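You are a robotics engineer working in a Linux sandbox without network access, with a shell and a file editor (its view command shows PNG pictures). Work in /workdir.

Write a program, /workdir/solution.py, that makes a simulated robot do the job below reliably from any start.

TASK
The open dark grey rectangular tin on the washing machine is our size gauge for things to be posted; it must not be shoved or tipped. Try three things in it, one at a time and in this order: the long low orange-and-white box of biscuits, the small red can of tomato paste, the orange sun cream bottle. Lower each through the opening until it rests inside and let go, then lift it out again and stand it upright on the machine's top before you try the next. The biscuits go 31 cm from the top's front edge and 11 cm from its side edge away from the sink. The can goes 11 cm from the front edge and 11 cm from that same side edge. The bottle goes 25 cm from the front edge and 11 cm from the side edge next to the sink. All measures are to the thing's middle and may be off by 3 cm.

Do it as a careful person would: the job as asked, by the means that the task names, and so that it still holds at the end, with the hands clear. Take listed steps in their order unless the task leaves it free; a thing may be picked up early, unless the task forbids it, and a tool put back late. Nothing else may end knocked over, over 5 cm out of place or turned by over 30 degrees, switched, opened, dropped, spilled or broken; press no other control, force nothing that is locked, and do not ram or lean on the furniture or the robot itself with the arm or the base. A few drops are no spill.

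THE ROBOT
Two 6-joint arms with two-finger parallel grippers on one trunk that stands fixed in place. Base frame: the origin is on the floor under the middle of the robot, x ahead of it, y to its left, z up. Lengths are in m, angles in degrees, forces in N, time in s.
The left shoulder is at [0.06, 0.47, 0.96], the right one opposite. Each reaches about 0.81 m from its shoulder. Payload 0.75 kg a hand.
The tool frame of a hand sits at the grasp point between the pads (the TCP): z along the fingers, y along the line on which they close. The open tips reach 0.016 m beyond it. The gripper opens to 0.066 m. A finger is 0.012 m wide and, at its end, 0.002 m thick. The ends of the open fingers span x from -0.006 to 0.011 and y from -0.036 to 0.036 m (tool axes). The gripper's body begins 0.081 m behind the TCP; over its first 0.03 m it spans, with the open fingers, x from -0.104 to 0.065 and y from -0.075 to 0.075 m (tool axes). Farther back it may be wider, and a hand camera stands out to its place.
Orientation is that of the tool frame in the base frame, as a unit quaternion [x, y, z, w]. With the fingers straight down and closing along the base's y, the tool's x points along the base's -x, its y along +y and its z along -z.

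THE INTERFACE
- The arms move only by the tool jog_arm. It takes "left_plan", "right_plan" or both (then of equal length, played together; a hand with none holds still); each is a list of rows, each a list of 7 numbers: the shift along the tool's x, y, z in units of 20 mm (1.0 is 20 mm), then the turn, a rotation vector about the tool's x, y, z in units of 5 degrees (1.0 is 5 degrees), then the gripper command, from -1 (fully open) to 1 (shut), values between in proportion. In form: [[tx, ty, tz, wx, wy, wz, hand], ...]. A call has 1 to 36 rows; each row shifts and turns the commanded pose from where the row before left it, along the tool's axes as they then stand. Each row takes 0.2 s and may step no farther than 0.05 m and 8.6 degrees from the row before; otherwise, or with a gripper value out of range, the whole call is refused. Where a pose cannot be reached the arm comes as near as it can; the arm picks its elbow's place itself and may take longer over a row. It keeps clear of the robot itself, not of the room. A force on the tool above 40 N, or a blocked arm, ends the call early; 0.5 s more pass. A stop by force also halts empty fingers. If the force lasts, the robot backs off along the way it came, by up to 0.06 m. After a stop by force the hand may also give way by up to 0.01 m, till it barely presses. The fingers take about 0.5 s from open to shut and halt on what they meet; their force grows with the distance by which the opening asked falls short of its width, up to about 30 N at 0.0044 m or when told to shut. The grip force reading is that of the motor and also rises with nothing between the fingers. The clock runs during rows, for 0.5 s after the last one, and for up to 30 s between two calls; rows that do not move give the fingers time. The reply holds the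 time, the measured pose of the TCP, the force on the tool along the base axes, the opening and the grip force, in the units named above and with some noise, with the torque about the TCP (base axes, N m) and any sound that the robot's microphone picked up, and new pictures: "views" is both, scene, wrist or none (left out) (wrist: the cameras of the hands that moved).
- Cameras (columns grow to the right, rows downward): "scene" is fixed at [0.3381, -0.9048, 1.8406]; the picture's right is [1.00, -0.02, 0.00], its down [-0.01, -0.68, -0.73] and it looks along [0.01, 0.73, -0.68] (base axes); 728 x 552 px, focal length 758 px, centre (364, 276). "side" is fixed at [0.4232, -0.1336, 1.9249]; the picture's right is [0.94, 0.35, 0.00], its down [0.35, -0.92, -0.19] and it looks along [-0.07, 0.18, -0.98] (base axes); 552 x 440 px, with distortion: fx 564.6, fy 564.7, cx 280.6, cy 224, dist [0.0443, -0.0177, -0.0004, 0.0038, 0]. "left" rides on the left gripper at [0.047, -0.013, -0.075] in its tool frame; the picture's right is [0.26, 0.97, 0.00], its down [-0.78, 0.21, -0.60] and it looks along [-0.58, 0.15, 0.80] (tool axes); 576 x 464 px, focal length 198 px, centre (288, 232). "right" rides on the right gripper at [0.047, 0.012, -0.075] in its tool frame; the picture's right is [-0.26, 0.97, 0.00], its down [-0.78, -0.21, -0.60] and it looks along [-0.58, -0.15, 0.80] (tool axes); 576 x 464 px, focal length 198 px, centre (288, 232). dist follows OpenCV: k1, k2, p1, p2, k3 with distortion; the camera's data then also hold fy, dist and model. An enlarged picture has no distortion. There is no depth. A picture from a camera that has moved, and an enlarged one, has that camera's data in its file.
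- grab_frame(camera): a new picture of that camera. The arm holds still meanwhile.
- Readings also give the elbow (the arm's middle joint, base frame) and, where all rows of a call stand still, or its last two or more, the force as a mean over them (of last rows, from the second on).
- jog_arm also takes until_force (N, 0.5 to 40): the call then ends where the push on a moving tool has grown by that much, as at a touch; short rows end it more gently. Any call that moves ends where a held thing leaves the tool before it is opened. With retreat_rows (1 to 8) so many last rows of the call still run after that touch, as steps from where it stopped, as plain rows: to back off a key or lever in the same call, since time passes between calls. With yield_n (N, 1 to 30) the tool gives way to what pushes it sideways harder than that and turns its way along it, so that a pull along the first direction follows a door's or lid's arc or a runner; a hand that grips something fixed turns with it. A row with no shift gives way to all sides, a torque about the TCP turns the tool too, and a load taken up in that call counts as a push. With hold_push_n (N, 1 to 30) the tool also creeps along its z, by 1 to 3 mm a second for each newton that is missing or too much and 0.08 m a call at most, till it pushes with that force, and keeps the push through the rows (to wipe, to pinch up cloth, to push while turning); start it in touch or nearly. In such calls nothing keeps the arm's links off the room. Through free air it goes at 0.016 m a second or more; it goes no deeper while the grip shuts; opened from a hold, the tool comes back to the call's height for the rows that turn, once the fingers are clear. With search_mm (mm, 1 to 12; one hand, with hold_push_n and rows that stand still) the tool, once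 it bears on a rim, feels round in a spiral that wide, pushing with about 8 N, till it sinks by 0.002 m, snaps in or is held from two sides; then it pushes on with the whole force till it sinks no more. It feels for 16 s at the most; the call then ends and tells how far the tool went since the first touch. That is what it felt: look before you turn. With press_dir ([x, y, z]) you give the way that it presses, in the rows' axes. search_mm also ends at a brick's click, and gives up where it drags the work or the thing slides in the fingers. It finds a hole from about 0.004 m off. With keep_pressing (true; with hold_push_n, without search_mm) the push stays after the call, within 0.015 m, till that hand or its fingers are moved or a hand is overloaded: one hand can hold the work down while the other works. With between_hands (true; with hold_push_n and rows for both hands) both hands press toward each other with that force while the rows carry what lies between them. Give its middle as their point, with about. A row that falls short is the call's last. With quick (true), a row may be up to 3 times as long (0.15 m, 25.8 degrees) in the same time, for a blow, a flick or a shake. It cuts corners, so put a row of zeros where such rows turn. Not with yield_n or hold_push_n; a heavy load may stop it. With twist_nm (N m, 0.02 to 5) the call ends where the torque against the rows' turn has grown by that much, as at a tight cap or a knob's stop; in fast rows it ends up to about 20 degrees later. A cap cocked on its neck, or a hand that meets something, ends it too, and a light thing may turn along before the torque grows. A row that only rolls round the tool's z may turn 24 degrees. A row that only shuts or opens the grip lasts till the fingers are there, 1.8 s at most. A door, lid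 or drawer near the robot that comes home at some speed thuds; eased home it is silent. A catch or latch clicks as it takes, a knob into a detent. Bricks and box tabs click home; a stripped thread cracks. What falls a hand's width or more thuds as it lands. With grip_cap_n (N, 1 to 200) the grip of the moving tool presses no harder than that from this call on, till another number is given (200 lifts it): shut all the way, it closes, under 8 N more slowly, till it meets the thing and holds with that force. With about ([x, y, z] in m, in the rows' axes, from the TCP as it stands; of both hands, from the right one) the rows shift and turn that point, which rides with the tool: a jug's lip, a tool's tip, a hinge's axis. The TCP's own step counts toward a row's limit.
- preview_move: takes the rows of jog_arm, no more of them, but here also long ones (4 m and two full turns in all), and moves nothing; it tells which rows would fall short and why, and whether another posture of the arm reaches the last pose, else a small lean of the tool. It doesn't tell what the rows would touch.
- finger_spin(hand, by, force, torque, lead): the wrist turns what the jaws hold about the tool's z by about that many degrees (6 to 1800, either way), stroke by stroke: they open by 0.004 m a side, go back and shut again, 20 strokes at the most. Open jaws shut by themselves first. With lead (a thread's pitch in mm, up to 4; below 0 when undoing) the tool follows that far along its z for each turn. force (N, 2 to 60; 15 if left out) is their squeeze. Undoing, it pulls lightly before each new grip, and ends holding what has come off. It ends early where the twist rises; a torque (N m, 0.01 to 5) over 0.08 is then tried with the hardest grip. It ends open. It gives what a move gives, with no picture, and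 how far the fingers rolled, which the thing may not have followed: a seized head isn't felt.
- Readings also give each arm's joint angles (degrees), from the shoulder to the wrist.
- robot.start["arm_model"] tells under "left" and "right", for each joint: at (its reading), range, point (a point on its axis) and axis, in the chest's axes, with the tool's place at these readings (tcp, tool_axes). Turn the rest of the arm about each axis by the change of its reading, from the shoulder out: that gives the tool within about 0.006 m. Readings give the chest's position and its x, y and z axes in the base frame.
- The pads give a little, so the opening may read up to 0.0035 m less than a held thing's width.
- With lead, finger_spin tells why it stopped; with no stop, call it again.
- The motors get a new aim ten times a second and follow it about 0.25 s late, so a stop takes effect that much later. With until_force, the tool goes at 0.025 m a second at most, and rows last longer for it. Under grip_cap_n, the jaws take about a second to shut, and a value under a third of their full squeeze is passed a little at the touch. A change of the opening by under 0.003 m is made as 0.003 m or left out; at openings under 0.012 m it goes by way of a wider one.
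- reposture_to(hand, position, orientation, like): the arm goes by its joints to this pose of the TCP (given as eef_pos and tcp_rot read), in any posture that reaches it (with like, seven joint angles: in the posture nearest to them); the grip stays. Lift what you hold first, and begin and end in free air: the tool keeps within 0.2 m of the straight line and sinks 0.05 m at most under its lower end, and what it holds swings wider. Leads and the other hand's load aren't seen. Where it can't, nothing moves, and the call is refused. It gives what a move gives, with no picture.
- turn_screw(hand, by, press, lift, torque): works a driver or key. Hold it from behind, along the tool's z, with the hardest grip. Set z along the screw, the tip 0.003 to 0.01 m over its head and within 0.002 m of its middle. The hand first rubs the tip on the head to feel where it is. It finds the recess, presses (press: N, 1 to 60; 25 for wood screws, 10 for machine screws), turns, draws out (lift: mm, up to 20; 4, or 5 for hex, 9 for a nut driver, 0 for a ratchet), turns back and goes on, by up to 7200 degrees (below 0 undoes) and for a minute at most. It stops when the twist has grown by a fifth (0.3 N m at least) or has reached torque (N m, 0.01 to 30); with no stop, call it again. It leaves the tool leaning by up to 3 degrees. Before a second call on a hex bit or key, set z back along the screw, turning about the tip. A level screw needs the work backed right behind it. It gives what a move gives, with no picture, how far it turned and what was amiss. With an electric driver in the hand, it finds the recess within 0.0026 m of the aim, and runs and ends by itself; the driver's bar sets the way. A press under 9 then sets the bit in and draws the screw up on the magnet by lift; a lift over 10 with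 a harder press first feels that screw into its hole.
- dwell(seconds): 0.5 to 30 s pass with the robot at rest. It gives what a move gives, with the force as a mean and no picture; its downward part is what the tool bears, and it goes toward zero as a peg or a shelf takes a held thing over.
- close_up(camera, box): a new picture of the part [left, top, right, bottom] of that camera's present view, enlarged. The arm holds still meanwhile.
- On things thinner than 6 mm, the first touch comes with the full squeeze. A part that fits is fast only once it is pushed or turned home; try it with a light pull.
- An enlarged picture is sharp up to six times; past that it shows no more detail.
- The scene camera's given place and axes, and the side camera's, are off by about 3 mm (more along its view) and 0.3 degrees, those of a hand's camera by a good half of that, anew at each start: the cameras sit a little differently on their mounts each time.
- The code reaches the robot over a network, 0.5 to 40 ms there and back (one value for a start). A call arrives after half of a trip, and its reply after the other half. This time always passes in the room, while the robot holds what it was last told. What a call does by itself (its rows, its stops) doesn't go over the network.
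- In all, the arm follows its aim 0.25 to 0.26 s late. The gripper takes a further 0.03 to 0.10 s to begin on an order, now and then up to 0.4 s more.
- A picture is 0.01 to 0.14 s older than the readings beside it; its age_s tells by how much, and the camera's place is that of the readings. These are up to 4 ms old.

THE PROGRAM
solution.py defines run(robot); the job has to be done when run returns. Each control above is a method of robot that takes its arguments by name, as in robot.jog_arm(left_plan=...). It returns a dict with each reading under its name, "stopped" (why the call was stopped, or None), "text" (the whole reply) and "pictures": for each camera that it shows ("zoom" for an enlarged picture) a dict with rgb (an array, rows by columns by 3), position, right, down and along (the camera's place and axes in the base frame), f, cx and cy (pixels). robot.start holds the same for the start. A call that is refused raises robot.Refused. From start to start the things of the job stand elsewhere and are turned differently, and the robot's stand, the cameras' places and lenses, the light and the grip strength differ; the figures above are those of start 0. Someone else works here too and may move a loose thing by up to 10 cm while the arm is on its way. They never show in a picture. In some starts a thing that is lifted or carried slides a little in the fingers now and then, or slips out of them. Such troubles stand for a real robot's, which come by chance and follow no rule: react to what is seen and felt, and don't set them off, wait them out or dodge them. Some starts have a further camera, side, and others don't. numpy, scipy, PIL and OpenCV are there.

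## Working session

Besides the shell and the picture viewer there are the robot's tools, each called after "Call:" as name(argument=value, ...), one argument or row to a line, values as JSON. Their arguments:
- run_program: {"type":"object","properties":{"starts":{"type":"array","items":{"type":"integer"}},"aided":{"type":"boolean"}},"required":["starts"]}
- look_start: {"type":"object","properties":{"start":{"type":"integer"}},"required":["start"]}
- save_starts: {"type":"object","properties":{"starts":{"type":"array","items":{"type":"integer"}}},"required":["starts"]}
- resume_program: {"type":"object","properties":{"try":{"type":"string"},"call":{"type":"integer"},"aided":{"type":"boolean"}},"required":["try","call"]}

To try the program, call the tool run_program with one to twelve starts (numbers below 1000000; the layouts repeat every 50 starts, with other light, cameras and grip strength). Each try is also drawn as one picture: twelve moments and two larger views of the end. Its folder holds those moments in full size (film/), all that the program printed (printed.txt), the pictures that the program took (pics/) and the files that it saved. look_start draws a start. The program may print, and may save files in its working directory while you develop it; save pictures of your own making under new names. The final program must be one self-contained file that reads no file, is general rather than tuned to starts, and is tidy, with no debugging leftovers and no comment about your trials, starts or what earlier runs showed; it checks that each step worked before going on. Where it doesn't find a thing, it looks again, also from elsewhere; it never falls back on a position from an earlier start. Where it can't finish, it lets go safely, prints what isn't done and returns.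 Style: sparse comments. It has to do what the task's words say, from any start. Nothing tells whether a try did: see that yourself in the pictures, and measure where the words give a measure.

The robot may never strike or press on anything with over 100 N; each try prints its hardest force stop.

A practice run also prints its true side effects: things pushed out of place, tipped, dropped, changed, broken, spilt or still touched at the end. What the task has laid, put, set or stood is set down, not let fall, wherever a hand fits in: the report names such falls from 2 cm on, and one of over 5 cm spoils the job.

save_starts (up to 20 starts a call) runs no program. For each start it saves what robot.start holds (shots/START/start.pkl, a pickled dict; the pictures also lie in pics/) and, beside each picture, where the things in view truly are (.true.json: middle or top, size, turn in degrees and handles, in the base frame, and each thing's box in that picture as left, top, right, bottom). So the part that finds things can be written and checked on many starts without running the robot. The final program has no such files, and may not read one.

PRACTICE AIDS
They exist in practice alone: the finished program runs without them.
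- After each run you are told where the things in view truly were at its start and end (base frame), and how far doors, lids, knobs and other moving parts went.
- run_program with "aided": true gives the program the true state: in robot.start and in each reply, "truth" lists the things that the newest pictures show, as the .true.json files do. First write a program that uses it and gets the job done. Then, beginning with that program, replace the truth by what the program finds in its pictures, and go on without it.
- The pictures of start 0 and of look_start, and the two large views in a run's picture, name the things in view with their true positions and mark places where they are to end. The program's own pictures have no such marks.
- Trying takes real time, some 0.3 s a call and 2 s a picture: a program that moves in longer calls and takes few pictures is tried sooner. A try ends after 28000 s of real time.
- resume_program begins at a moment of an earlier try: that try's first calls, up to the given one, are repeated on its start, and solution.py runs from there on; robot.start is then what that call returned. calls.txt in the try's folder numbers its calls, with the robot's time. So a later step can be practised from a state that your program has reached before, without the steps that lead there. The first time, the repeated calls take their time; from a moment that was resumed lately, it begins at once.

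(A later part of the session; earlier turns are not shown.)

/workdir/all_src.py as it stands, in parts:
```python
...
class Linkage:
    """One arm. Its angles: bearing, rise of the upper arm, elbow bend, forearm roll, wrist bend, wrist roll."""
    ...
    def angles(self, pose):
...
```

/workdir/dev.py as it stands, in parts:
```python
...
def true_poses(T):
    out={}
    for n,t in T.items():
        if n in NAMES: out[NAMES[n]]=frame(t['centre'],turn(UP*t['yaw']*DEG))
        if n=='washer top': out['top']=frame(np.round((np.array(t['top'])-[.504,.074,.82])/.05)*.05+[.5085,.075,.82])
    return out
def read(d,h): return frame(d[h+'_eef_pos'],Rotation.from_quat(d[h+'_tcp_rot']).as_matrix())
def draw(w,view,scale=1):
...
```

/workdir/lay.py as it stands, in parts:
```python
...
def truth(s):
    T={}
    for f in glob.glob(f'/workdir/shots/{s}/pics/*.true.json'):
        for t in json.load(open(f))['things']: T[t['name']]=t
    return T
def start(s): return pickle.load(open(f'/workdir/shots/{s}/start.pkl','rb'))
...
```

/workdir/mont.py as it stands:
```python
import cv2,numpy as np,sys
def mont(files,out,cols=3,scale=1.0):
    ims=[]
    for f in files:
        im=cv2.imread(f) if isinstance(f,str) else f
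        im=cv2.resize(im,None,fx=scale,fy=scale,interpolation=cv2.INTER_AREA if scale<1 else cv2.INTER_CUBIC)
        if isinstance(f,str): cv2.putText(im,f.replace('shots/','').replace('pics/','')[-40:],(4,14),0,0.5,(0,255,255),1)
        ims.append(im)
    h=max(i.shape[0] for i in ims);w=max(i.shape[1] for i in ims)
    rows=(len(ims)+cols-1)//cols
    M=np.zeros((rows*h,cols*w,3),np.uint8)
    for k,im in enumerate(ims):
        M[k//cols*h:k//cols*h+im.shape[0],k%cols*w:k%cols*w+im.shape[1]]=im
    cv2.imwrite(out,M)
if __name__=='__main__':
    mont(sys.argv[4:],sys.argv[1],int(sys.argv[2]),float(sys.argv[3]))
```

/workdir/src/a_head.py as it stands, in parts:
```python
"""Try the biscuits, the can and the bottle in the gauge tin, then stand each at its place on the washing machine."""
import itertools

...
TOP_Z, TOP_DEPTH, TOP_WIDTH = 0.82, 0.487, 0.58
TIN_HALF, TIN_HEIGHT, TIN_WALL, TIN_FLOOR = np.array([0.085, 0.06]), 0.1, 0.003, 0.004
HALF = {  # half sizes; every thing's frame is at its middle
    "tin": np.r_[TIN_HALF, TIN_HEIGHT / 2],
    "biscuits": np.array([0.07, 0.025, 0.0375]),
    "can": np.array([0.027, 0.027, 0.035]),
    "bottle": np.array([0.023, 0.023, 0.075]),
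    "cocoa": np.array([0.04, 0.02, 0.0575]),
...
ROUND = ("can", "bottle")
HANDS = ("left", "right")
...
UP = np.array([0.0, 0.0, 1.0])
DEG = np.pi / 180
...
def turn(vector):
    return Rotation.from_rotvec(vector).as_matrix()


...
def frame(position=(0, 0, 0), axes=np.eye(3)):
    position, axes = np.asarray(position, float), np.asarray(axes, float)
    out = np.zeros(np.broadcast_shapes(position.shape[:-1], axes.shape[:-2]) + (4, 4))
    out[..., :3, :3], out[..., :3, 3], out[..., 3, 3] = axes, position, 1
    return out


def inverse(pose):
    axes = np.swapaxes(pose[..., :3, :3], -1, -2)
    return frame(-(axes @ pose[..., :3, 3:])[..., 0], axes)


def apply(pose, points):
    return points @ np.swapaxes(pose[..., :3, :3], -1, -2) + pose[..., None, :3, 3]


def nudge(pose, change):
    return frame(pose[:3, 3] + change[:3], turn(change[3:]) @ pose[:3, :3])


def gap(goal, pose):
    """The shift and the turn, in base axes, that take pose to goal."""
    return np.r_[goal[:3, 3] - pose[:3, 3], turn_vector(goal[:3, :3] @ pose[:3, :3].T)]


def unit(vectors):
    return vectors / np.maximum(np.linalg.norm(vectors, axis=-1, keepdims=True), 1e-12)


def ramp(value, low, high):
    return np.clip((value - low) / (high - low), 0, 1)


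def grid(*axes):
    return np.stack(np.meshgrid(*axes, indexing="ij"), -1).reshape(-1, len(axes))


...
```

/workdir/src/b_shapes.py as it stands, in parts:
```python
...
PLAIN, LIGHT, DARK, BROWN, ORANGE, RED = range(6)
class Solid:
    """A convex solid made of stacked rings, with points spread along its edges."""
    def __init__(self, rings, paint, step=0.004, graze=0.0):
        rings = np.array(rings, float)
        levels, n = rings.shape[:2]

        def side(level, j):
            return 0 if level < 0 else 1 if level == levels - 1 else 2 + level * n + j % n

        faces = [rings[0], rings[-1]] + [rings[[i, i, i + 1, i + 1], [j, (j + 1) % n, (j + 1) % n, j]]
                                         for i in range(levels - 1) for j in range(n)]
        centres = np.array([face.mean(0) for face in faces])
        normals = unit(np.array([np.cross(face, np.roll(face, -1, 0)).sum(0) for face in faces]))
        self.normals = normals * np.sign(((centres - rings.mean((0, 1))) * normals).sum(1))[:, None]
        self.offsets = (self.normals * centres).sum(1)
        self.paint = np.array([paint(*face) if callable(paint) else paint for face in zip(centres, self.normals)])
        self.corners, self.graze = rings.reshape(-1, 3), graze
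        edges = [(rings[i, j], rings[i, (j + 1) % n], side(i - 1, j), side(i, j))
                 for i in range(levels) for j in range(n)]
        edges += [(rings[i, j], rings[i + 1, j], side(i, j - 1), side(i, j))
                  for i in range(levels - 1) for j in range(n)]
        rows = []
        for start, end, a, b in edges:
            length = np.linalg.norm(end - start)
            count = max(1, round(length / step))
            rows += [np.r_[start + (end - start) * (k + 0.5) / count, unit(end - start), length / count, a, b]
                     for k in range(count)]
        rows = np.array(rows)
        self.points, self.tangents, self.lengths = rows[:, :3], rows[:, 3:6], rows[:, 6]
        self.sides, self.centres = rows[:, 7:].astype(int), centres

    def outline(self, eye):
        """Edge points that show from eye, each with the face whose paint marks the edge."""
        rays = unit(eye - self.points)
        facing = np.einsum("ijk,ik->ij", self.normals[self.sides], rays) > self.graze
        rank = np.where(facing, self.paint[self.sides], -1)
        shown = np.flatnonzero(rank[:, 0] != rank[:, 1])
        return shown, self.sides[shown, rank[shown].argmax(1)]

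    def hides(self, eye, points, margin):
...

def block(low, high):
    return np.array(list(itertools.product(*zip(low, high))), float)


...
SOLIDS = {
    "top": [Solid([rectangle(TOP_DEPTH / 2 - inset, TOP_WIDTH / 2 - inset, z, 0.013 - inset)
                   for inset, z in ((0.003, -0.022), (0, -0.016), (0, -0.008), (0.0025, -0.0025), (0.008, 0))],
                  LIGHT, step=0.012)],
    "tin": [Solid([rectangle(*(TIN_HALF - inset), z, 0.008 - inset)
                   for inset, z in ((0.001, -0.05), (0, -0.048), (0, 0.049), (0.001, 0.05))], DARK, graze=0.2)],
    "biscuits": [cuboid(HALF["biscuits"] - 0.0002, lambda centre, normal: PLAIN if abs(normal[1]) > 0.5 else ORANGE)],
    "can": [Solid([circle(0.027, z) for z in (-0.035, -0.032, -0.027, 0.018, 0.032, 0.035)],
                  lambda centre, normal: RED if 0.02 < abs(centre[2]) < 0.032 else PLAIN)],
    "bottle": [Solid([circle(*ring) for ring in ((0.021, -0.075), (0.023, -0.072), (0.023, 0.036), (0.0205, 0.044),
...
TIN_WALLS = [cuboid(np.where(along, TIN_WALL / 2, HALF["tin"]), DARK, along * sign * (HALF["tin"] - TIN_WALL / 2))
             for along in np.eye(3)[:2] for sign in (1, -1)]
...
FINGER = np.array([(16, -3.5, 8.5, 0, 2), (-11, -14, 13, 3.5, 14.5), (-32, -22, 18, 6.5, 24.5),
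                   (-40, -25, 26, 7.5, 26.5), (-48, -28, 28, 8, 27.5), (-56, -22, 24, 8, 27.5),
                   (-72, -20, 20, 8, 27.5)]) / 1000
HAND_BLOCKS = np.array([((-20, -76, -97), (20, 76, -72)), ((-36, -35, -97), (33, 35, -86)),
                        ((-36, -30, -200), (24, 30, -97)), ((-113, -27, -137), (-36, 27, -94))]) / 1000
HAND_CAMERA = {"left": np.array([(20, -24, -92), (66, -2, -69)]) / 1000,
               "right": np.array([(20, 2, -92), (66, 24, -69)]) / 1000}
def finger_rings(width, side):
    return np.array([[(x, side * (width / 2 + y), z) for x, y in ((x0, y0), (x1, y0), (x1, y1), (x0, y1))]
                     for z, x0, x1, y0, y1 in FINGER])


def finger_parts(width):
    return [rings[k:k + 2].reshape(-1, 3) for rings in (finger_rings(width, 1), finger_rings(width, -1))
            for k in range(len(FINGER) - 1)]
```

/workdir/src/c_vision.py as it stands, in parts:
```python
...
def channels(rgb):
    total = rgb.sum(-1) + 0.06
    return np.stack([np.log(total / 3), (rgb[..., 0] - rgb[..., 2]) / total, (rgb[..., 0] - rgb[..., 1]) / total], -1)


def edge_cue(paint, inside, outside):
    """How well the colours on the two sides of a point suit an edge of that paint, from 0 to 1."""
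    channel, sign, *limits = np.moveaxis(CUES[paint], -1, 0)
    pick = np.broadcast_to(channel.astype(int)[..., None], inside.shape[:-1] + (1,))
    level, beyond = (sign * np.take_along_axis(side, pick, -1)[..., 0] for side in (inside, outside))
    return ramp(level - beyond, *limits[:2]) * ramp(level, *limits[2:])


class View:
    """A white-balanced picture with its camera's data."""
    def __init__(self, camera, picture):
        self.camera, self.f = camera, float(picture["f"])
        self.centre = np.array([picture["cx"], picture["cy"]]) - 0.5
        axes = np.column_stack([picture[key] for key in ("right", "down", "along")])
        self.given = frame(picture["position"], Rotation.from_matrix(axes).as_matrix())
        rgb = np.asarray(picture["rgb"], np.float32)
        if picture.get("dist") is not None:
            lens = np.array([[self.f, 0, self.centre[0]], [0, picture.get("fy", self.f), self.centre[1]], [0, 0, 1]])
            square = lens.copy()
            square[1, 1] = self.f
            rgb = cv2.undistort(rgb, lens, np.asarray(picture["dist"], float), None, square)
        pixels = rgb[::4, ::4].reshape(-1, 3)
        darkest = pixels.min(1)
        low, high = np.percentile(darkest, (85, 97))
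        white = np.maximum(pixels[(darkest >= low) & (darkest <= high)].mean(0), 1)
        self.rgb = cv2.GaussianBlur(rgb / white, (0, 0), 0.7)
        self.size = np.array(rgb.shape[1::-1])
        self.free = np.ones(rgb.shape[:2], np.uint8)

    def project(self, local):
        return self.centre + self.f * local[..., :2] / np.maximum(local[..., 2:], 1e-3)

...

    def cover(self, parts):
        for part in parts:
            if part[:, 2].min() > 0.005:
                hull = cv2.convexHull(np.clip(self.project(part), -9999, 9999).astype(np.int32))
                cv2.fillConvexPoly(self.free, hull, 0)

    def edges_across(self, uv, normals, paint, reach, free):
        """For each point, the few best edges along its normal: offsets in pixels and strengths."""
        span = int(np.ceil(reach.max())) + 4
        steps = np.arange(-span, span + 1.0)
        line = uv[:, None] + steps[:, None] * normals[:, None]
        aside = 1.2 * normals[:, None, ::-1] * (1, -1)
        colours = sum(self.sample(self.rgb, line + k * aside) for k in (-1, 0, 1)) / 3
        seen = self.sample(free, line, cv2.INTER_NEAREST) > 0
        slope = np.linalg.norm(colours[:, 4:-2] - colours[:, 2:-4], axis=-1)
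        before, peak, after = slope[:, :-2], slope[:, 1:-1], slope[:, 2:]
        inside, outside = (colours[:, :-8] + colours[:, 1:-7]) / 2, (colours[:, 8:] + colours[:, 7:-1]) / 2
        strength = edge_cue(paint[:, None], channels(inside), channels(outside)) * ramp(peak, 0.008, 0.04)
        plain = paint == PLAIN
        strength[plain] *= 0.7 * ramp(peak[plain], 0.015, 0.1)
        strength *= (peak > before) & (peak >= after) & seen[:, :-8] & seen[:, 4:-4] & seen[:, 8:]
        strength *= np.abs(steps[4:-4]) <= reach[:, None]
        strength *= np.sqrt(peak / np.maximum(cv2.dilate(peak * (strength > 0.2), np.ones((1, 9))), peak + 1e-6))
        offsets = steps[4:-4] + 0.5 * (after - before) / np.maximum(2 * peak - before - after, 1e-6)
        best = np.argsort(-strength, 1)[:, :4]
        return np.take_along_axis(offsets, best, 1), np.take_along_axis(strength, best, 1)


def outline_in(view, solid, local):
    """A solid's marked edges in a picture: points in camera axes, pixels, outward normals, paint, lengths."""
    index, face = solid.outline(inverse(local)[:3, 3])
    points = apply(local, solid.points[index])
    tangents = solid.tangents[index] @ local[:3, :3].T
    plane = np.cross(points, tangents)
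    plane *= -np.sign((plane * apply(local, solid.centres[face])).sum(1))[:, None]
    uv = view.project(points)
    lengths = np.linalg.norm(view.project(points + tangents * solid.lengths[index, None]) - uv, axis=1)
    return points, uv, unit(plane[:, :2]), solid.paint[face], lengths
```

```bash
cd /workdir; python3 - <<'E'
import re
s=open('src/b_shapes.py').read()
a=s.index('    def outline(self, eye):');b=s.index('def block(low, high):')
s=s[:a]+'''    def outline(self, eyes, stride):
        """For each eye, the edge points that show, with the face whose paint marks the edge."""
        rays = unit(eyes[:, None] - self.centres)
        rank = np.where((rays * self.normals).sum(-1) > self.graze, self.paint, -1)[:, self.sides[::stride]]
        eye, point = np.nonzero(rank[..., 0] != rank[..., 1])
        return eye, point * stride, self.sides[point * stride, rank[eye, point].argmax(1)]

    def cast(self, eye, points, margin):
        """The part of the way from eye to each point after which the solid is met."""
        room = self.offsets + margin - self.normals @ eye
        speed = (points - eye) @ self.normals.T
        reach = room / np.where(np.abs(speed) < 1e-12, 1e-12, speed)
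        enter = np.where(speed < 0, reach, -np.inf).max(1)
        leave = np.where(speed >= 0, reach, np.inf).min(1)
        return np.where((enter < leave) & (leave > 0), enter, np.inf)


'''+s[b:]
s=s.replace('''for z in (-0.035, -0.032, -0.027, 0.018, 0.032, 0.035)],
                  lambda centre, normal: RED if 0.02 < abs(centre[2]) < 0.032 else PLAIN)],''','''for z in (-0.035, 0.018, 0.032, 0.035)],
                  lambda centre, normal: RED if 0.02 < centre[2] < 0.032 else PLAIN)],''')
s=s.replace("self.corners, self.graze = rings.reshape(-1, 3), graze","self.graze = graze")
s+='''def hand_parts(hand, width):
    return finger_parts(width) + [block(*limits) for limits in (*HAND_BLOCKS, HAND_CAMERA[hand])]


'''
open('src/b_shapes.py','w').write(s)

s=open('src/c_vision.py').read()
a=s.index('def outline_in(')
s=s[:a]+'''def outline_in(view, solid, poses, stride=1):
    """The marked edges of a solid that stands at each of the poses, which are in camera axes."""
    which, index, face = solid.outline(inverse(poses)[:, :3, 3], stride)
    axes, origin = poses[which, :3, :3], poses[which, :3, 3]
    points, tangents, inward = (np.einsum("nij,nj->ni", axes, vectors) for vectors in (
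        solid.points[index], solid.tangents[index], solid.centres[face] - solid.points[index]))
    points += origin
    plane = np.cross(points, tangents)
    plane *= -np.sign((plane * inward).sum(1))[:, None]
    uv = view.project(points)
    found = dict(which=which, points=points, uv=uv, normals=unit(plane[:, :2]), paint=solid.paint[face],
                 length=stride * solid.lengths[index] * np.linalg.norm(plane, axis=1) / np.linalg.norm(points, axis=1))
    return rows_of(found, (points[:, 2] > 0.02) & ((uv > 4) & (uv < view.size - 5)).all(1))


def rows_of(table, keep):
    return {key: column[keep] for key, column in table.items()}


'''
s=s.replace('''        inside, outside = (colours[:, :-8] + colours[:, 1:-7]) / 2, (colours[:, 8:] + colours[:, 7:-1]) / 2
        strength = edge_cue(paint[:, None], channels(inside), channels(outside)) * ramp(peak, 0.008, 0.04)
''','''        levels, count = channels(colours), peak.shape[1]
        strength = np.maximum(*(edge_cue(paint[:, None], levels[:, 4 - k:][:, :count], levels[:, 4 + k:][:, :count])
                                for k in (2, 4))) * ramp(peak, 0.008, 0.04)
''')
s=s.replace('''    def cover(self, parts):
        for part in parts:
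            if part[:, 2].min() > 0.005:
                hull = cv2.convexHull(np.clip(self.project(part), -9999, 9999).astype(np.int32))
                cv2.fillConvexPoly(self.free, hull, 0)
''','''    def pixel(self, image, uv):
        column, row = np.clip(np.rint(uv), 0, self.size - 1).astype(int).T
        return image[row, column]

    def cover(self, parts, border):
        """Marks the pixels behind convex parts, given in camera axes, as of no use."""
        for part in parts:
            if part[:, 2].min() > 0.005:
                hull = cv2.convexHull(np.clip(self.project(part), -9999, 9999).astype(np.int32))
                cv2.fillConvexPoly(self.free, hull, 0)
                cv2.polylines(self.free, [hull], True, 0, 2 * border)
''')
open('src/c_vision.py','w').write(s)
E
cat > src/d_world.py <<'E'
# ---------------------------------------------------------------- the world as far as it is known

BLOCKS = (*SOLIDS, "scene", "side", *(hand + part for hand in HANDS for part in ("", " eye", " joints")))
PART = {name: slice(6 * k, 6 * k + 6) for k, name in enumerate(BLOCKS)}
WORTH = np.array([0.35, 1, 1, 1, 1, 2])  # how much an edge of each paint says about a thing being there


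def spread(*sizes):
    """Standard deviations given in mm and degrees."""
    return np.array(sizes, float) * np.repeat([0.001, DEG], 3)


def standing_doubt(name, mm, degrees):
    return spread(mm, mm, 0.2, 0.05, 0.05, 0.05 if name in ROUND else degrees)


class World:
    """Poses of things, hands and cameras with their joint uncertainty, refined by fitting edges to pictures."""

    def __init__(self, start):
        self.base, self.holder, self.angles, self.width = {}, {}, {}, {}
        self.x, self.cov = np.zeros(6 * len(BLOCKS)), np.eye(6 * len(BLOCKS)) * 1e-8
        self.links = {hand: Linkage(start["arm_model"][hand], start["chest position"]) for hand in HANDS}
        for hand in HANDS:
            self.put(hand, frame(), spread(4, 4, 3, 0.3, 0.3, 0.3))
            self.take_reading(hand, start)
            # The joints' zero errors are large, but they nearly cancel at the fingertips.
            tool, joints = self.links[hand].chain(self.angles[hand])
            shifts = np.cross(joints[:, 0], tool[:3, 3] - joints[:, 1]).T
            info = np.diag((np.array([2, 1.5, 2, 5, 2, 4]) * DEG) ** -2) + shifts.T @ shifts / 0.008 ** 2
            self.cov[PART[hand + " joints"], PART[hand + " joints"]] = np.linalg.inv(info)

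    def copy(self):
        twin = copy.copy(self)
        twin.base, twin.holder, twin.x, twin.cov = dict(self.base), dict(self.holder), self.x.copy(), self.cov.copy()
        return twin

    def take_reading(self, hand, reply):
        self.angles[hand] = self.links[hand].angles(read_pose(reply, hand))
        self.width[hand] = reply[hand + "_grip_width"]

    def put(self, name, pose, doubt, holder=None):
        part = PART[name]
        self.base[name], self.holder[name] = pose, holder
        self.x[part] = self.cov[part, :] = self.cov[:, part] = 0
        self.cov[part, part] = np.diag(doubt ** 2)

    def forget(self, name):
        self.base.pop(name, None)
        self.holder[name] = None

    def loosen(self, name, doubt):
        self.cov[PART[name], PART[name]] += np.diag(doubt ** 2)

    def chain(self, hand):
        return self.links[hand].chain(self.angles[hand] + self.x[PART[hand + " joints"]])

    def pose(self, name):
        own = nudge(self.chain(name)[0] if name in HANDS else self.base[name], self.x[PART[name]])
        return self.pose(self.holder[name]) @ own if self.holder[name] else own

    def as_read(self, hand, pose):
        """What the readings tell when the hand truly is at pose."""
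        link = self.links[hand]
        return link.pose(link.angles(nudge(pose, -self.x[PART[hand]])) - self.x[PART[hand + " joints"]])

    def twists(self, name):
        """How a body's shift (at the base origin) and turn follow from the state."""
        holder = self.holder[name]
        out = self.twists(holder) if holder else np.zeros((6, len(self.x)))
        axes = self.pose(holder)[:3, :3] if holder else np.eye(3)
        lever = np.cross(self.pose(name)[:3, 3], axes.T).T
        out[:, PART[name]] = np.block([[axes, lever], [np.zeros((3, 3)), axes]])
        if name in HANDS:
            joints = self.chain(name)[1]
            out[:, PART[name + " joints"]] = np.c_[np.cross(joints[:, 1], joints[:, 0]), joints[:, 0]].T
        return out

    def things(self):
        return [name for name in SOLIDS if name in self.base]

    def view(self, camera, picture, reply):
        """Takes in a picture and masks the robot's own parts in it."""
        view = View(camera, picture)
        if view.eye not in self.base and camera in HANDS:
            mount = inverse(read_pose(reply, camera)) @ view.given
            self.put(view.eye, mount, spread(1.5, 1.5, 1.5, 0.2, 0.2, 0.2), camera)
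        elif view.eye not in self.base:
            self.put(view.eye, view.given, spread(3.5, 3.5, 3.5, 0.35, 0.35, 0.35))
        back = inverse(self.pose(view.eye))
        for hand in HANDS:
            parts = finger_parts(self.width[hand]) if hand == camera else hand_parts(hand, self.width[hand])
            parts = [apply(self.pose(hand), part) for part in parts]
            if hand != camera:
                tool, joints = self.chain(hand)
                spine = (joints[0, 1] - 0.13 * UP, *joints[[0, 2, 4], 1], tool[:3, 3] - 0.14 * tool[:3, 2])
                parts += [np.r_[a + BALL * radius, b + BALL * radius]
                          for a, b, radius in zip(spine, spine[1:], (0.085, 0.065, 0.055, 0.048))]
            view.cover([apply(back, part) for part in parts], 5)
        return view

    def cast(self, camera, points, owner=None, solid=None):
        """The part of the way from the camera to each point that no other thing hides."""
        out = np.full(len(points), np.inf)
        for name in self.things():
            if name == "top" or name == owner == "tin":
                continue
            back = inverse(self.pose(name))
            eye, local = (back @ camera)[:3, 3], apply(back, points)
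            near = np.linalg.norm(np.cross(unit(local - eye), eye), axis=1) < np.linalg.norm(HALF[name]) + 0.003
            for other in TIN_WALLS if name == "tin" else SOLIDS[name]:
                if other is not solid and near.any():
                    met = other.cast(eye, local[near], -0.001 if name == owner else 0.0015)
                    out[near] = np.minimum(out[near], met)
        return out

    def measure(self, view, width):
        """Edge points of all known things in a view, with candidates for where the picture has them."""
        camera, tables = self.pose(view.eye), []
        bodies = [(name, solid) for name in self.things() for solid in SOLIDS[name]]
        if view.camera in HANDS:
            bodies += [(view.camera, Solid(finger_rings(self.width[view.camera], side)[:3], DARK)) for side in (1, -1)]
        for name, solid in bodies:
            local = inverse(camera) @ self.pose(name)
            m = outline_in(view, solid, local[None])
            free = np.ones_like(view.free) if name in HANDS else view.free
            keep = (view.pixel(free, m["uv"]) > 0) & (self.cast(camera, apply(camera, m["points"]), name, solid) >= 1)
            if name in HANDS:
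                keep &= apply(inverse(local), m["points"])[:, 2] > FINGER[2, 0] + 0.002
            if not keep.any():
                continue
            m = rows_of(m, keep)
            depth = m["points"][:, 2:]
            slope = np.c_[m["normals"], -(m["normals"] * m["points"][:, :2] / depth).sum(1)] * view.f / depth
            slope = slope @ camera[:3, :3].T
            m["jacobian"] = (np.c_[slope, np.cross(apply(camera, m["points"]), slope)]
                             @ (self.twists(name) - self.twists(view.eye)))
            m["doubt"] = np.sqrt(((m["jacobian"] @ self.cov) * m["jacobian"]).sum(1))
            m["noise"] = np.hypot(0.5, np.linalg.norm(slope, axis=1) * (0.0012 if name == "top" else 0.0005))
            reach = np.clip(3 * width * m["doubt"] + 3 * m["noise"] + 2, 4, 60)
            m["offsets"], m["strength"] = view.edges_across(m["uv"], m["normals"], m["paint"], reach, free)
            m["share"] = m["length"] / (0.15 if name == "top" else 0.04) * ramp(view.f / depth[:, 0], 150, 700)
            m["name"], m["camera"] = np.repeat(name, keep.sum()), np.repeat(view.camera, keep.sum())
            tables.append(m)
        return tables

    def fit(self, views):
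        """Refines the state. Returns, for each thing, how much of its outline showed and what part of that matched."""
        prior, stiffness = self.x.copy(), np.linalg.inv(self.cov)
        for widths in ((1, 0.7, 0.5, 0.35), (0.35, 0.25, 0.18, 0.12, 0.08), (0.08, 0.04, 0, 0)):
            tables = [table for view in views for table in self.measure(view, widths[0])]
            if not tables:
                self.x = prior
                return {}
            m = {key: np.concatenate([table[key] for table in tables]) for key in tables[0]}
            step = np.zeros_like(prior)
            for width in np.repeat(widths, 3):
                sigma = np.hypot(width * m["doubt"], 1.5 * m["noise"])
                misses = m["offsets"] - (m["jacobian"] @ step)[:, None]
                like = m["strength"] * np.exp(-0.5 * (misses / sigma[:, None]) ** 2)
                like /= like.sum(1, keepdims=True) + 0.15
                weight = m["share"] / (m["noise"] ** 2 + (0.3 * width * m["doubt"]) ** 2)
                info = stiffness + (m["jacobian"].T * weight * like.sum(1)) @ m["jacobian"]
                pull = m["jacobian"].T @ (weight * (like * m["offsets"]).sum(1)) - stiffness @ (self.x - prior)
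                step = np.linalg.solve(info, pull)
            self.x += step
        self.cov = np.linalg.inv(info)
        self.last = dict(m, like=like, step=step)  # DEV
        shown, matched = m["share"] * WORTH[m["paint"]] + 1e-9, np.minimum(like.sum(1) / 0.8, 1)
        return {name: (shown[m["name"] == name].sum(), np.average(matched, weights=shown * (m["name"] == name)))
                for name in self.things() if name in m["name"]}

    def scores(self, name, poses, view, slack):
        """Rough evidence in one view for the thing standing at each pose, give or take slack."""
        camera, levels = self.pose(view.eye), channels(view.rgb)
        pixels = grid(*(np.arange(1, n, 3) for n in view.size))
        rays = np.c_[(pixels - view.centre) / view.f, np.ones(len(pixels))]
        depth = self.cast(camera, apply(camera, rays)).reshape(len(range(1, view.size[0], 3)), -1).T
        depth = cv2.resize(np.minimum(depth, 9), tuple(view.size.tolist()), interpolation=cv2.INTER_NEAREST) * view.free
        total = np.zeros(len(poses))
        for solid, first in itertools.product(SOLIDS[name], range(0, len(poses), 4000)):
            m = outline_in(view, solid, inverse(camera) @ poses[first:first + 4000], 3)
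            m = rows_of(m, view.pixel(depth, m["uv"]) > m["points"][:, 2])
            scale = view.f / m["points"][:, 2]
            across = m["normals"] * np.maximum(slack * scale, 2)[:, None]
            inside, outside = view.pixel(levels, m["uv"] - across), view.pixel(levels, m["uv"] + across)
            cue = edge_cue(m["paint"], inside, outside)
            cue *= np.where(m["paint"] == PLAIN, ramp(np.abs(inside - outside)[:, 0], 0.03, 0.25), 1)
            weight = m["length"] * WORTH[m["paint"]] * ramp(scale, 150, 700)
            total += np.bincount(m["which"] + first, weight * (cue - 0.3), len(poses))
        return total

    def search(self, name, poses, views, slack, doubt):
        """The best supported of the poses, refined: a world with the thing in it, and the thing's support."""
        if not len(poses):
            return self, (0, 0)
        total = sum(self.scores(name, poses, view, slack) for view in views)
        best, support = self, (0, 0)
        for _ in range(4):
            pose = poses[total.argmax()]
            if total.max() <= 0:
                break
            total[np.abs(poses - pose).max(1) @ [2, 2, 2, 50] < 1] = 0
            trial = self.copy()
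            trial.put(name, pose, doubt(pose))
            shown, matched = trial.fit(views).get(name, (0, 0))
            if shown * (matched - 0.4) > support[0] * (support[1] - 0.4):
                best, support = trial, (shown, matched)
        return best, support


E
sed -i 's/^import itertools/import copy\nimport itertools/' src/a_head.py
cat >> src/a_head.py <<'E'
def read_pose(reply, hand):
    return frame(reply[hand + "_eef_pos"], Rotation.from_quat(reply[hand + "_tcp_rot"]).as_matrix())


def headings(angles):
    return turn(np.asarray(angles, float)[..., None] * UP)


BALL = unit(grid((-1, 0, 1), (-1, 0, 1), (-1, 0, 1)).astype(float))


E
python3 - <<'E'
s=open('/workdir/src/c_vision.py').read()
s=s.replace('''        self.camera, self.f = camera, float(picture["f"])
''','''        self.camera, self.f = camera, float(picture["f"])
        self.eye = camera + " eye" if camera in HANDS else camera
''')
open('/workdir/src/c_vision.py','w').write(s)
E
cat > src/e_find.py <<'E'
# ---------------------------------------------------------------- finding things

def distance_to(name, local):
    """Signed distance from points, in a thing's own axes, to that thing taken as solid."""
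    half = HALF[name].astype(local.dtype)
    x, y, z = np.moveaxis(np.abs(local), -1, 0)
    sides = (np.hypot(x, y) - half[0], z - half[2]) if name in ROUND else (x - half[0], y - half[1], z - half[2])
    return np.sqrt(sum(np.maximum(side, 0) ** 2 for side in sides)) + np.minimum(np.maximum.reduce(sides), 0)


def over_tin(world, places):
    if "tin" not in world.base:
        return np.zeros(np.shape(places)[:-1], bool)
    tin = world.pose("tin")
    return (np.abs((places - tin[:3, 3]) @ tin[:3, :2]) < TIN_HALF).all(-1)


def resting(world, name, places, axes):
    """Poses of a thing with these axes that rests on the top, or on the tin's floor, at these places."""
    sizes = np.abs(axes[..., 2, :]) * HALF[name]
    height = np.hypot(sizes[..., 0], sizes[..., 1]) + sizes[..., 2] if name in ROUND else sizes.sum(-1)
    poses = frame(places, axes)
    poses[..., 2, 3] = TOP_Z + height + TIN_FLOOR * (name != "tin" and over_tin(world, poses[..., :3, 3]))
    return poses


def find_top(world, views):
    x, y, heading = grid(np.arange(0.38, 0.75, 0.014), np.arange(-0.25, 0.36, 0.014), np.arange(-3, 4) * 3 * DEG).T
    poses = frame(np.c_[x, y, np.full(len(x), TOP_Z)], headings(heading))
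    return world.search("top", poses, views, 0.014, lambda pose: spread(10, 10, 0.3, 0.03, 0.03, 2))


def find_thing(world, name, views, fallen=False):
    """Searches the whole top for a thing, standing or else fallen over."""
    pitch = 0.006 if name == "can" and not fallen else 0.008 if name in ROUND else 0.011
    spots = grid(np.arange(-TOP_DEPTH / 2, TOP_DEPTH / 2, pitch), np.arange(-TOP_WIDTH / 2, TOP_WIDTH / 2, pitch), [0])
    spots = apply(world.pose("top"), spots)
    for other in world.things():
        if other != "top" and not world.holder[other]:
            away = distance_to(other, apply(inverse(world.pose(other)), spots + 0.02 * UP))
            spots = spots[(away > 0.6 * HALF[name].min()) | ((away < -0.015) & (other == "tin" and name != "cocoa"))]
    if not fallen:
        axes = headings([0] if name in ROUND else np.arange(0, 180, 10) * DEG)
    elif name in ROUND:
        axes = headings(np.arange(0, 360, 15) * DEG) @ turn([0, np.pi / 2, 0])
    else:
        axes = np.concatenate([headings(np.arange(0, 180, 12) * DEG) @ turn(tip * np.pi / 2) for tip in np.eye(3)[:2]])
    poses = resting(world, name, spots[:, None], axes[None]).reshape(-1, 4, 4)
    doubt = spread(6, 6, 0.5, 0.1, 0.1, 8) if fallen else standing_doubt(name, 6, 5)
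    return world.search(name, poses, views, 0.7 * pitch, lambda pose: doubt)


E
cat > t3.py <<'E'
from dev import *
import sys
cams=sys.argv[1].split(',');ims=[]
for s in eval(sys.argv[2]):
    d=lay.start(s);TP=true_poses(lay.truth(s));t=time.time()
    w=World(d);V=[w.view(c,d['pictures'][c],d) for c in cams]
    w,sup=find_top(w,V);out=f'{s} top {sup[0]:.0f}/{sup[1]:.2f} '+str(np.round(gap(w.pose('top'),TP['top'])[[0,1,5]]*[1000,1000,57.3]))
    for n in ('tin','biscuits','bottle','cocoa','can'):
        w2,sup=find_thing(w,n,V)
        e=''
        if n in w2.base and n in TP:
            g=gap(w2.pose(n),TP[n]);e='%.0f'%(np.hypot(*g[:2])*1000)+('' if n in ROUND else ',%.0f'%((g[5]/DEG+90)%180-90))
        out+=f' | {n[:3]} {sup[0]:.0f}/{sup[1]:.2f} e{e}'
        if sup[1]>.5: w=w2
    print(out,'%.0fs'%(time.time()-t),flush=True); w.fit(V); ims.append(draw(w,V[0]))
mont(ims[:9],'v/a.png',3,.8)
E
export OMP_NUM_THREADS=1 OPENBLAS_NUM_THREADS=1; python3 t3.py scene "range(0,20)" > o1.txt & python3 t3.py scene "range(20,40)" > o2.txt; wait; cat o1.txt o2.txt
```

```text
0 top 7/0.89 [-6.  2. -0.] | tin 10/0.99 e2,-1 | bis 7/0.96 e3,-0 | bot 6/0.75 e2 | coc 8/0.73 e2,-2 | can 9/0.68 e1 5s
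1 top 8/0.89 [-17.  16.   0.] | tin 11/0.91 e18,-1 | bis 5/0.96 e22,1 | bot 7/0.80 e17 | coc 8/0.75 e19,-0 | can 9/0.76 e17 5s
2 top 12/0.93 [2. 9. 0.] | tin 15/0.99 e6,1 | bis 12/0.98 e4,0 | bot 5/0.70 e6 | coc 10/0.72 e | can 7/0.68 e5 5s
3 top 9/0.89 [-7. -5. -1.] | tin 16/0.99 e9,-0 | bis 12/0.97 e6,-0 | bot 6/0.69 e10 | coc 11/0.72 e7,-0 | can 9/0.78 e9 5s
4 top 10/0.83 [-11.   1.  -0.] | tin 16/0.95 e12,0 | bis 10/0.98 e15,0 | bot 6/0.74 e11 | coc 11/0.71 e | can 0/0.00 e 5s
5 top 9/0.93 [-3. -8.  0.] | tin 16/0.91 e6,1 | bis 11/0.99 e6,0 | bot 7/0.80 e4 | coc 11/0.71 e | can 7/0.78 e4 5s
6 top 11/0.94 [-2.  4.  0.] | tin 14/0.88 e4,0 | bis 10/0.99 e3,0 | bot 2/0.80 e6 | coc 8/0.57 e | can 8/0.70 e8 5s
7 top 7/0.91 [ 7. -2.  1.] | tin 16/0.93 e12,1 | bis 11/1.00 e10,1 | bot 0/0.00 e | coc 8/0.68 e | can 8/0.82 e16 5s
8 top 9/0.94 [-5. -5.  0.] | tin 12/0.82 e8,1 | bis 8/1.00 e16,0 | bot 5/0.75 e9 | coc 10/0.80 e | can 10/0.59 e11 5s
9 top 10/0.81 [-9. 16. -0.] | tin 16/0.99 e9,0 | bis 11/0.98 e8,0 | bot 4/0.73 e11 | coc 11/0.70 e | can 9/0.80 e13 5s
10 top 9/0.73 [-10. -11.  -0.] | tin 12/1.00 e4,-1 | bis 10/0.98 e3,-0 | bot 5/0.82 e5 | coc 7/0.53 e | can 6/0.81 e6 5s
11 top 6/0.89 [12. -2.  1.] | tin 8/0.96 e16,2 | bis 11/0.97 e11,1 | bot 0/0.00 e | coc 7/0.79 e18,1 | can 0/0.84 e32 5s
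12 top 9/0.90 [-10.   3.  -1.] | tin 15/0.83 e5,-1 | bis 11/1.00 e11,-0 | bot 5/0.86 e6 | coc 11/0.73 e | can 8/0.76 e10 5s
13 top 9/0.91 [-12.  -5.   0.] | tin 13/0.99 e17,-0 | bis 7/0.99 e22,1 | bot 6/0.70 e16 | coc 10/0.78 e | can 0/0.00 e 5s
14 top 9/0.99 [-8.  4.  0.] | tin 16/0.96 e8,0 | bis 12/1.00 e5,0 | bot 1/0.88 e28 | coc 11/0.72 e7,0 | can 8/0.75 e5 5s
15 top 11/0.89 [-6.  7. -0.] | tin 15/0.91 e5,0 | bis 10/1.00 e2,0 | bot 5/0.77 e1 | coc 10/0.67 e | can 8/0.71 e4 5s
16 top 3/0.94 [12. -0.  1.] | tin 2/0.91 e47,89 | bis 4/0.92 e9,-0 | bot 3/0.83 e13 | coc 4/0.52 e313,-87 | can 2/0.50 e13 5s
17 top 11/0.97 [-10.   5.  -0.] | tin 14/0.79 e8,0 | bis 11/0.97 e10,-0 | bot 3/0.59 e18 | coc 10/0.75 e | can 8/0.67 e18 5s
18 top 11/0.93 [-3. 14.  0.] | tin 14/0.85 e11,0 | bis 12/0.98 e9,1 | bot 4/0.43 e46 | coc 10/0.72 e | can 9/0.75 e9 5s
19 top 11/0.93 [ 0. 11.  0.] | tin 14/0.94 e19,0 | bis 11/0.98 e18,0 | bot 3/0.89 e20 | coc 9/0.71 e | can 8/0.69 e21 5s
20 top 6/0.85 [-14.  16.  -0.] | tin 9/0.90 e13,0 | bis 4/0.98 e15,0 | bot 5/0.82 e12 | coc 6/0.78 e | can 6/0.58 e14 5s
21 top 10/0.91 [ 5. -1.  1.] | tin 14/0.98 e5,0 | bis 12/0.97 e4,0 | bot 6/0.76 e5 | coc 9/0.74 e | can 7/0.71 e4 6s
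22 top 7/0.54 [-81.  10.  -0.] | tin 9/1.00 e9,1 | bis 5/0.96 e17,0 | bot 4/0.53 e27 | coc 6/0.46 e | can 7/0.52 e13 5s
23 top 5/0.92 [-3. -3.  0.] | tin 8/0.77 e4,-0 | bis 10/0.96 e4,0 | bot 0/0.55 e365 | coc 6/0.76 e4,-1 | can 0/0.99 e329 5s
24 top 7/0.91 [-12.   1.  -0.] | tin 9/0.97 e14,-0 | bis 5/0.99 e13,0 | bot 6/0.74 e12 | coc 8/0.74 e | can 0/0.60 e479 5s
25 top 6/0.76 [-23. -19.  -0.] | tin 8/0.90 e27,-1 | bis 6/0.96 e29,-0 | bot 2/0.86 e37 | coc 7/0.47 e | can 4/0.61 e34 5s
26 top 8/0.88 [-12.   6.   0.] | tin 13/0.98 e11,1 | bis 6/0.96 e12,-0 | bot 3/0.86 e10 | coc 10/0.71 e | can 9/0.74 e12 5s
27 top 8/0.79 [-12. -20.  -0.] | tin 11/0.97 e19,1 | bis 10/0.98 e16,-0 | bot 2/0.88 e26 | coc 8/0.69 e | can 6/0.73 e23 5s
28 top 8/0.93 [-4. -0. -0.] | tin 10/0.95 e7,0 | bis 6/0.96 e10,-0 | bot 7/0.83 e10 | coc 10/0.77 e | can 10/0.71 e11 5s
29 top 6/0.89 [-0. 19. -0.] | tin 8/0.98 e16,-0 | bis 7/0.96 e9,-1 | bot 1/0.74 e10 | coc 6/0.72 e11,-2 | can 4/0.72 e16 5s
30 top 9/0.94 [ 1. -1. -0.] | tin 15/0.99 e1,-1 | bis 3/0.87 e10,-6 | bot 6/0.85 e1 | coc 10/0.78 e | can 10/0.79 e5 5s
31 top 6/0.82 [-2. 18. -0.] | tin 8/1.00 e14,1 | bis 3/0.98 e16,0 | bot 5/0.97 e11 | coc 6/0.74 e | can 6/0.74 e10 5s
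32 top 10/0.88 [ 8. -2.  1.] | tin 15/0.97 e11,1 | bis 12/0.98 e9,1 | bot 4/0.87 e13 | coc 11/0.73 e | can 9/0.75 e10 5s
33 top 9/0.91 [-1. -0.  0.] | tin 16/0.97 e1,0 | bis 10/0.99 e2,0 | bot 3/0.76 e2 | coc 11/0.71 e | can 8/0.74 e4 5s
34 top 7/0.93 [-20. -14.   0.] | tin 11/0.95 e26,1 | bis 5/0.89 e28,2 | bot 5/0.67 e23 | coc 8/0.74 e | can 8/0.55 e28 5s
35 top 6/0.92 [  3. -11.   0.] | tin 15/0.97 e16,0 | bis 12/0.97 e9,0 | bot 0/0.00 e | coc 11/0.75 e | can 7/0.72 e11 5s
36 top 8/0.92 [-2. -1. -0.] | tin 16/0.97 e4,-0 | bis 11/0.97 e5,-0 | bot 5/0.56 e445 | coc 11/0.74 e4,-0 | can 10/0.75 e4 5s
37 top 8/0.93 [-3. -2. -0.] | tin 13/0.97 e2,0 | bis 12/0.98 e7,0 | bot 2/0.67 e2 | coc 10/0.75 e | can 7/0.65 e5 5s
38 top 11/0.94 [-4. -3.  0.] | tin 13/0.83 e6,-0 | bis 6/1.00 e14,-0 | bot 6/0.62 e7 | coc 10/0.64 e | can 1/0.55 e453 5s
39 top 9/0.83 [-1. -5.  0.] | tin 15/1.00 e6,1 | bis 10/0.98 e4,0 | bot 7/0.94 e6 | coc 11/0.73 e | can 8/0.72 e6 5s
```

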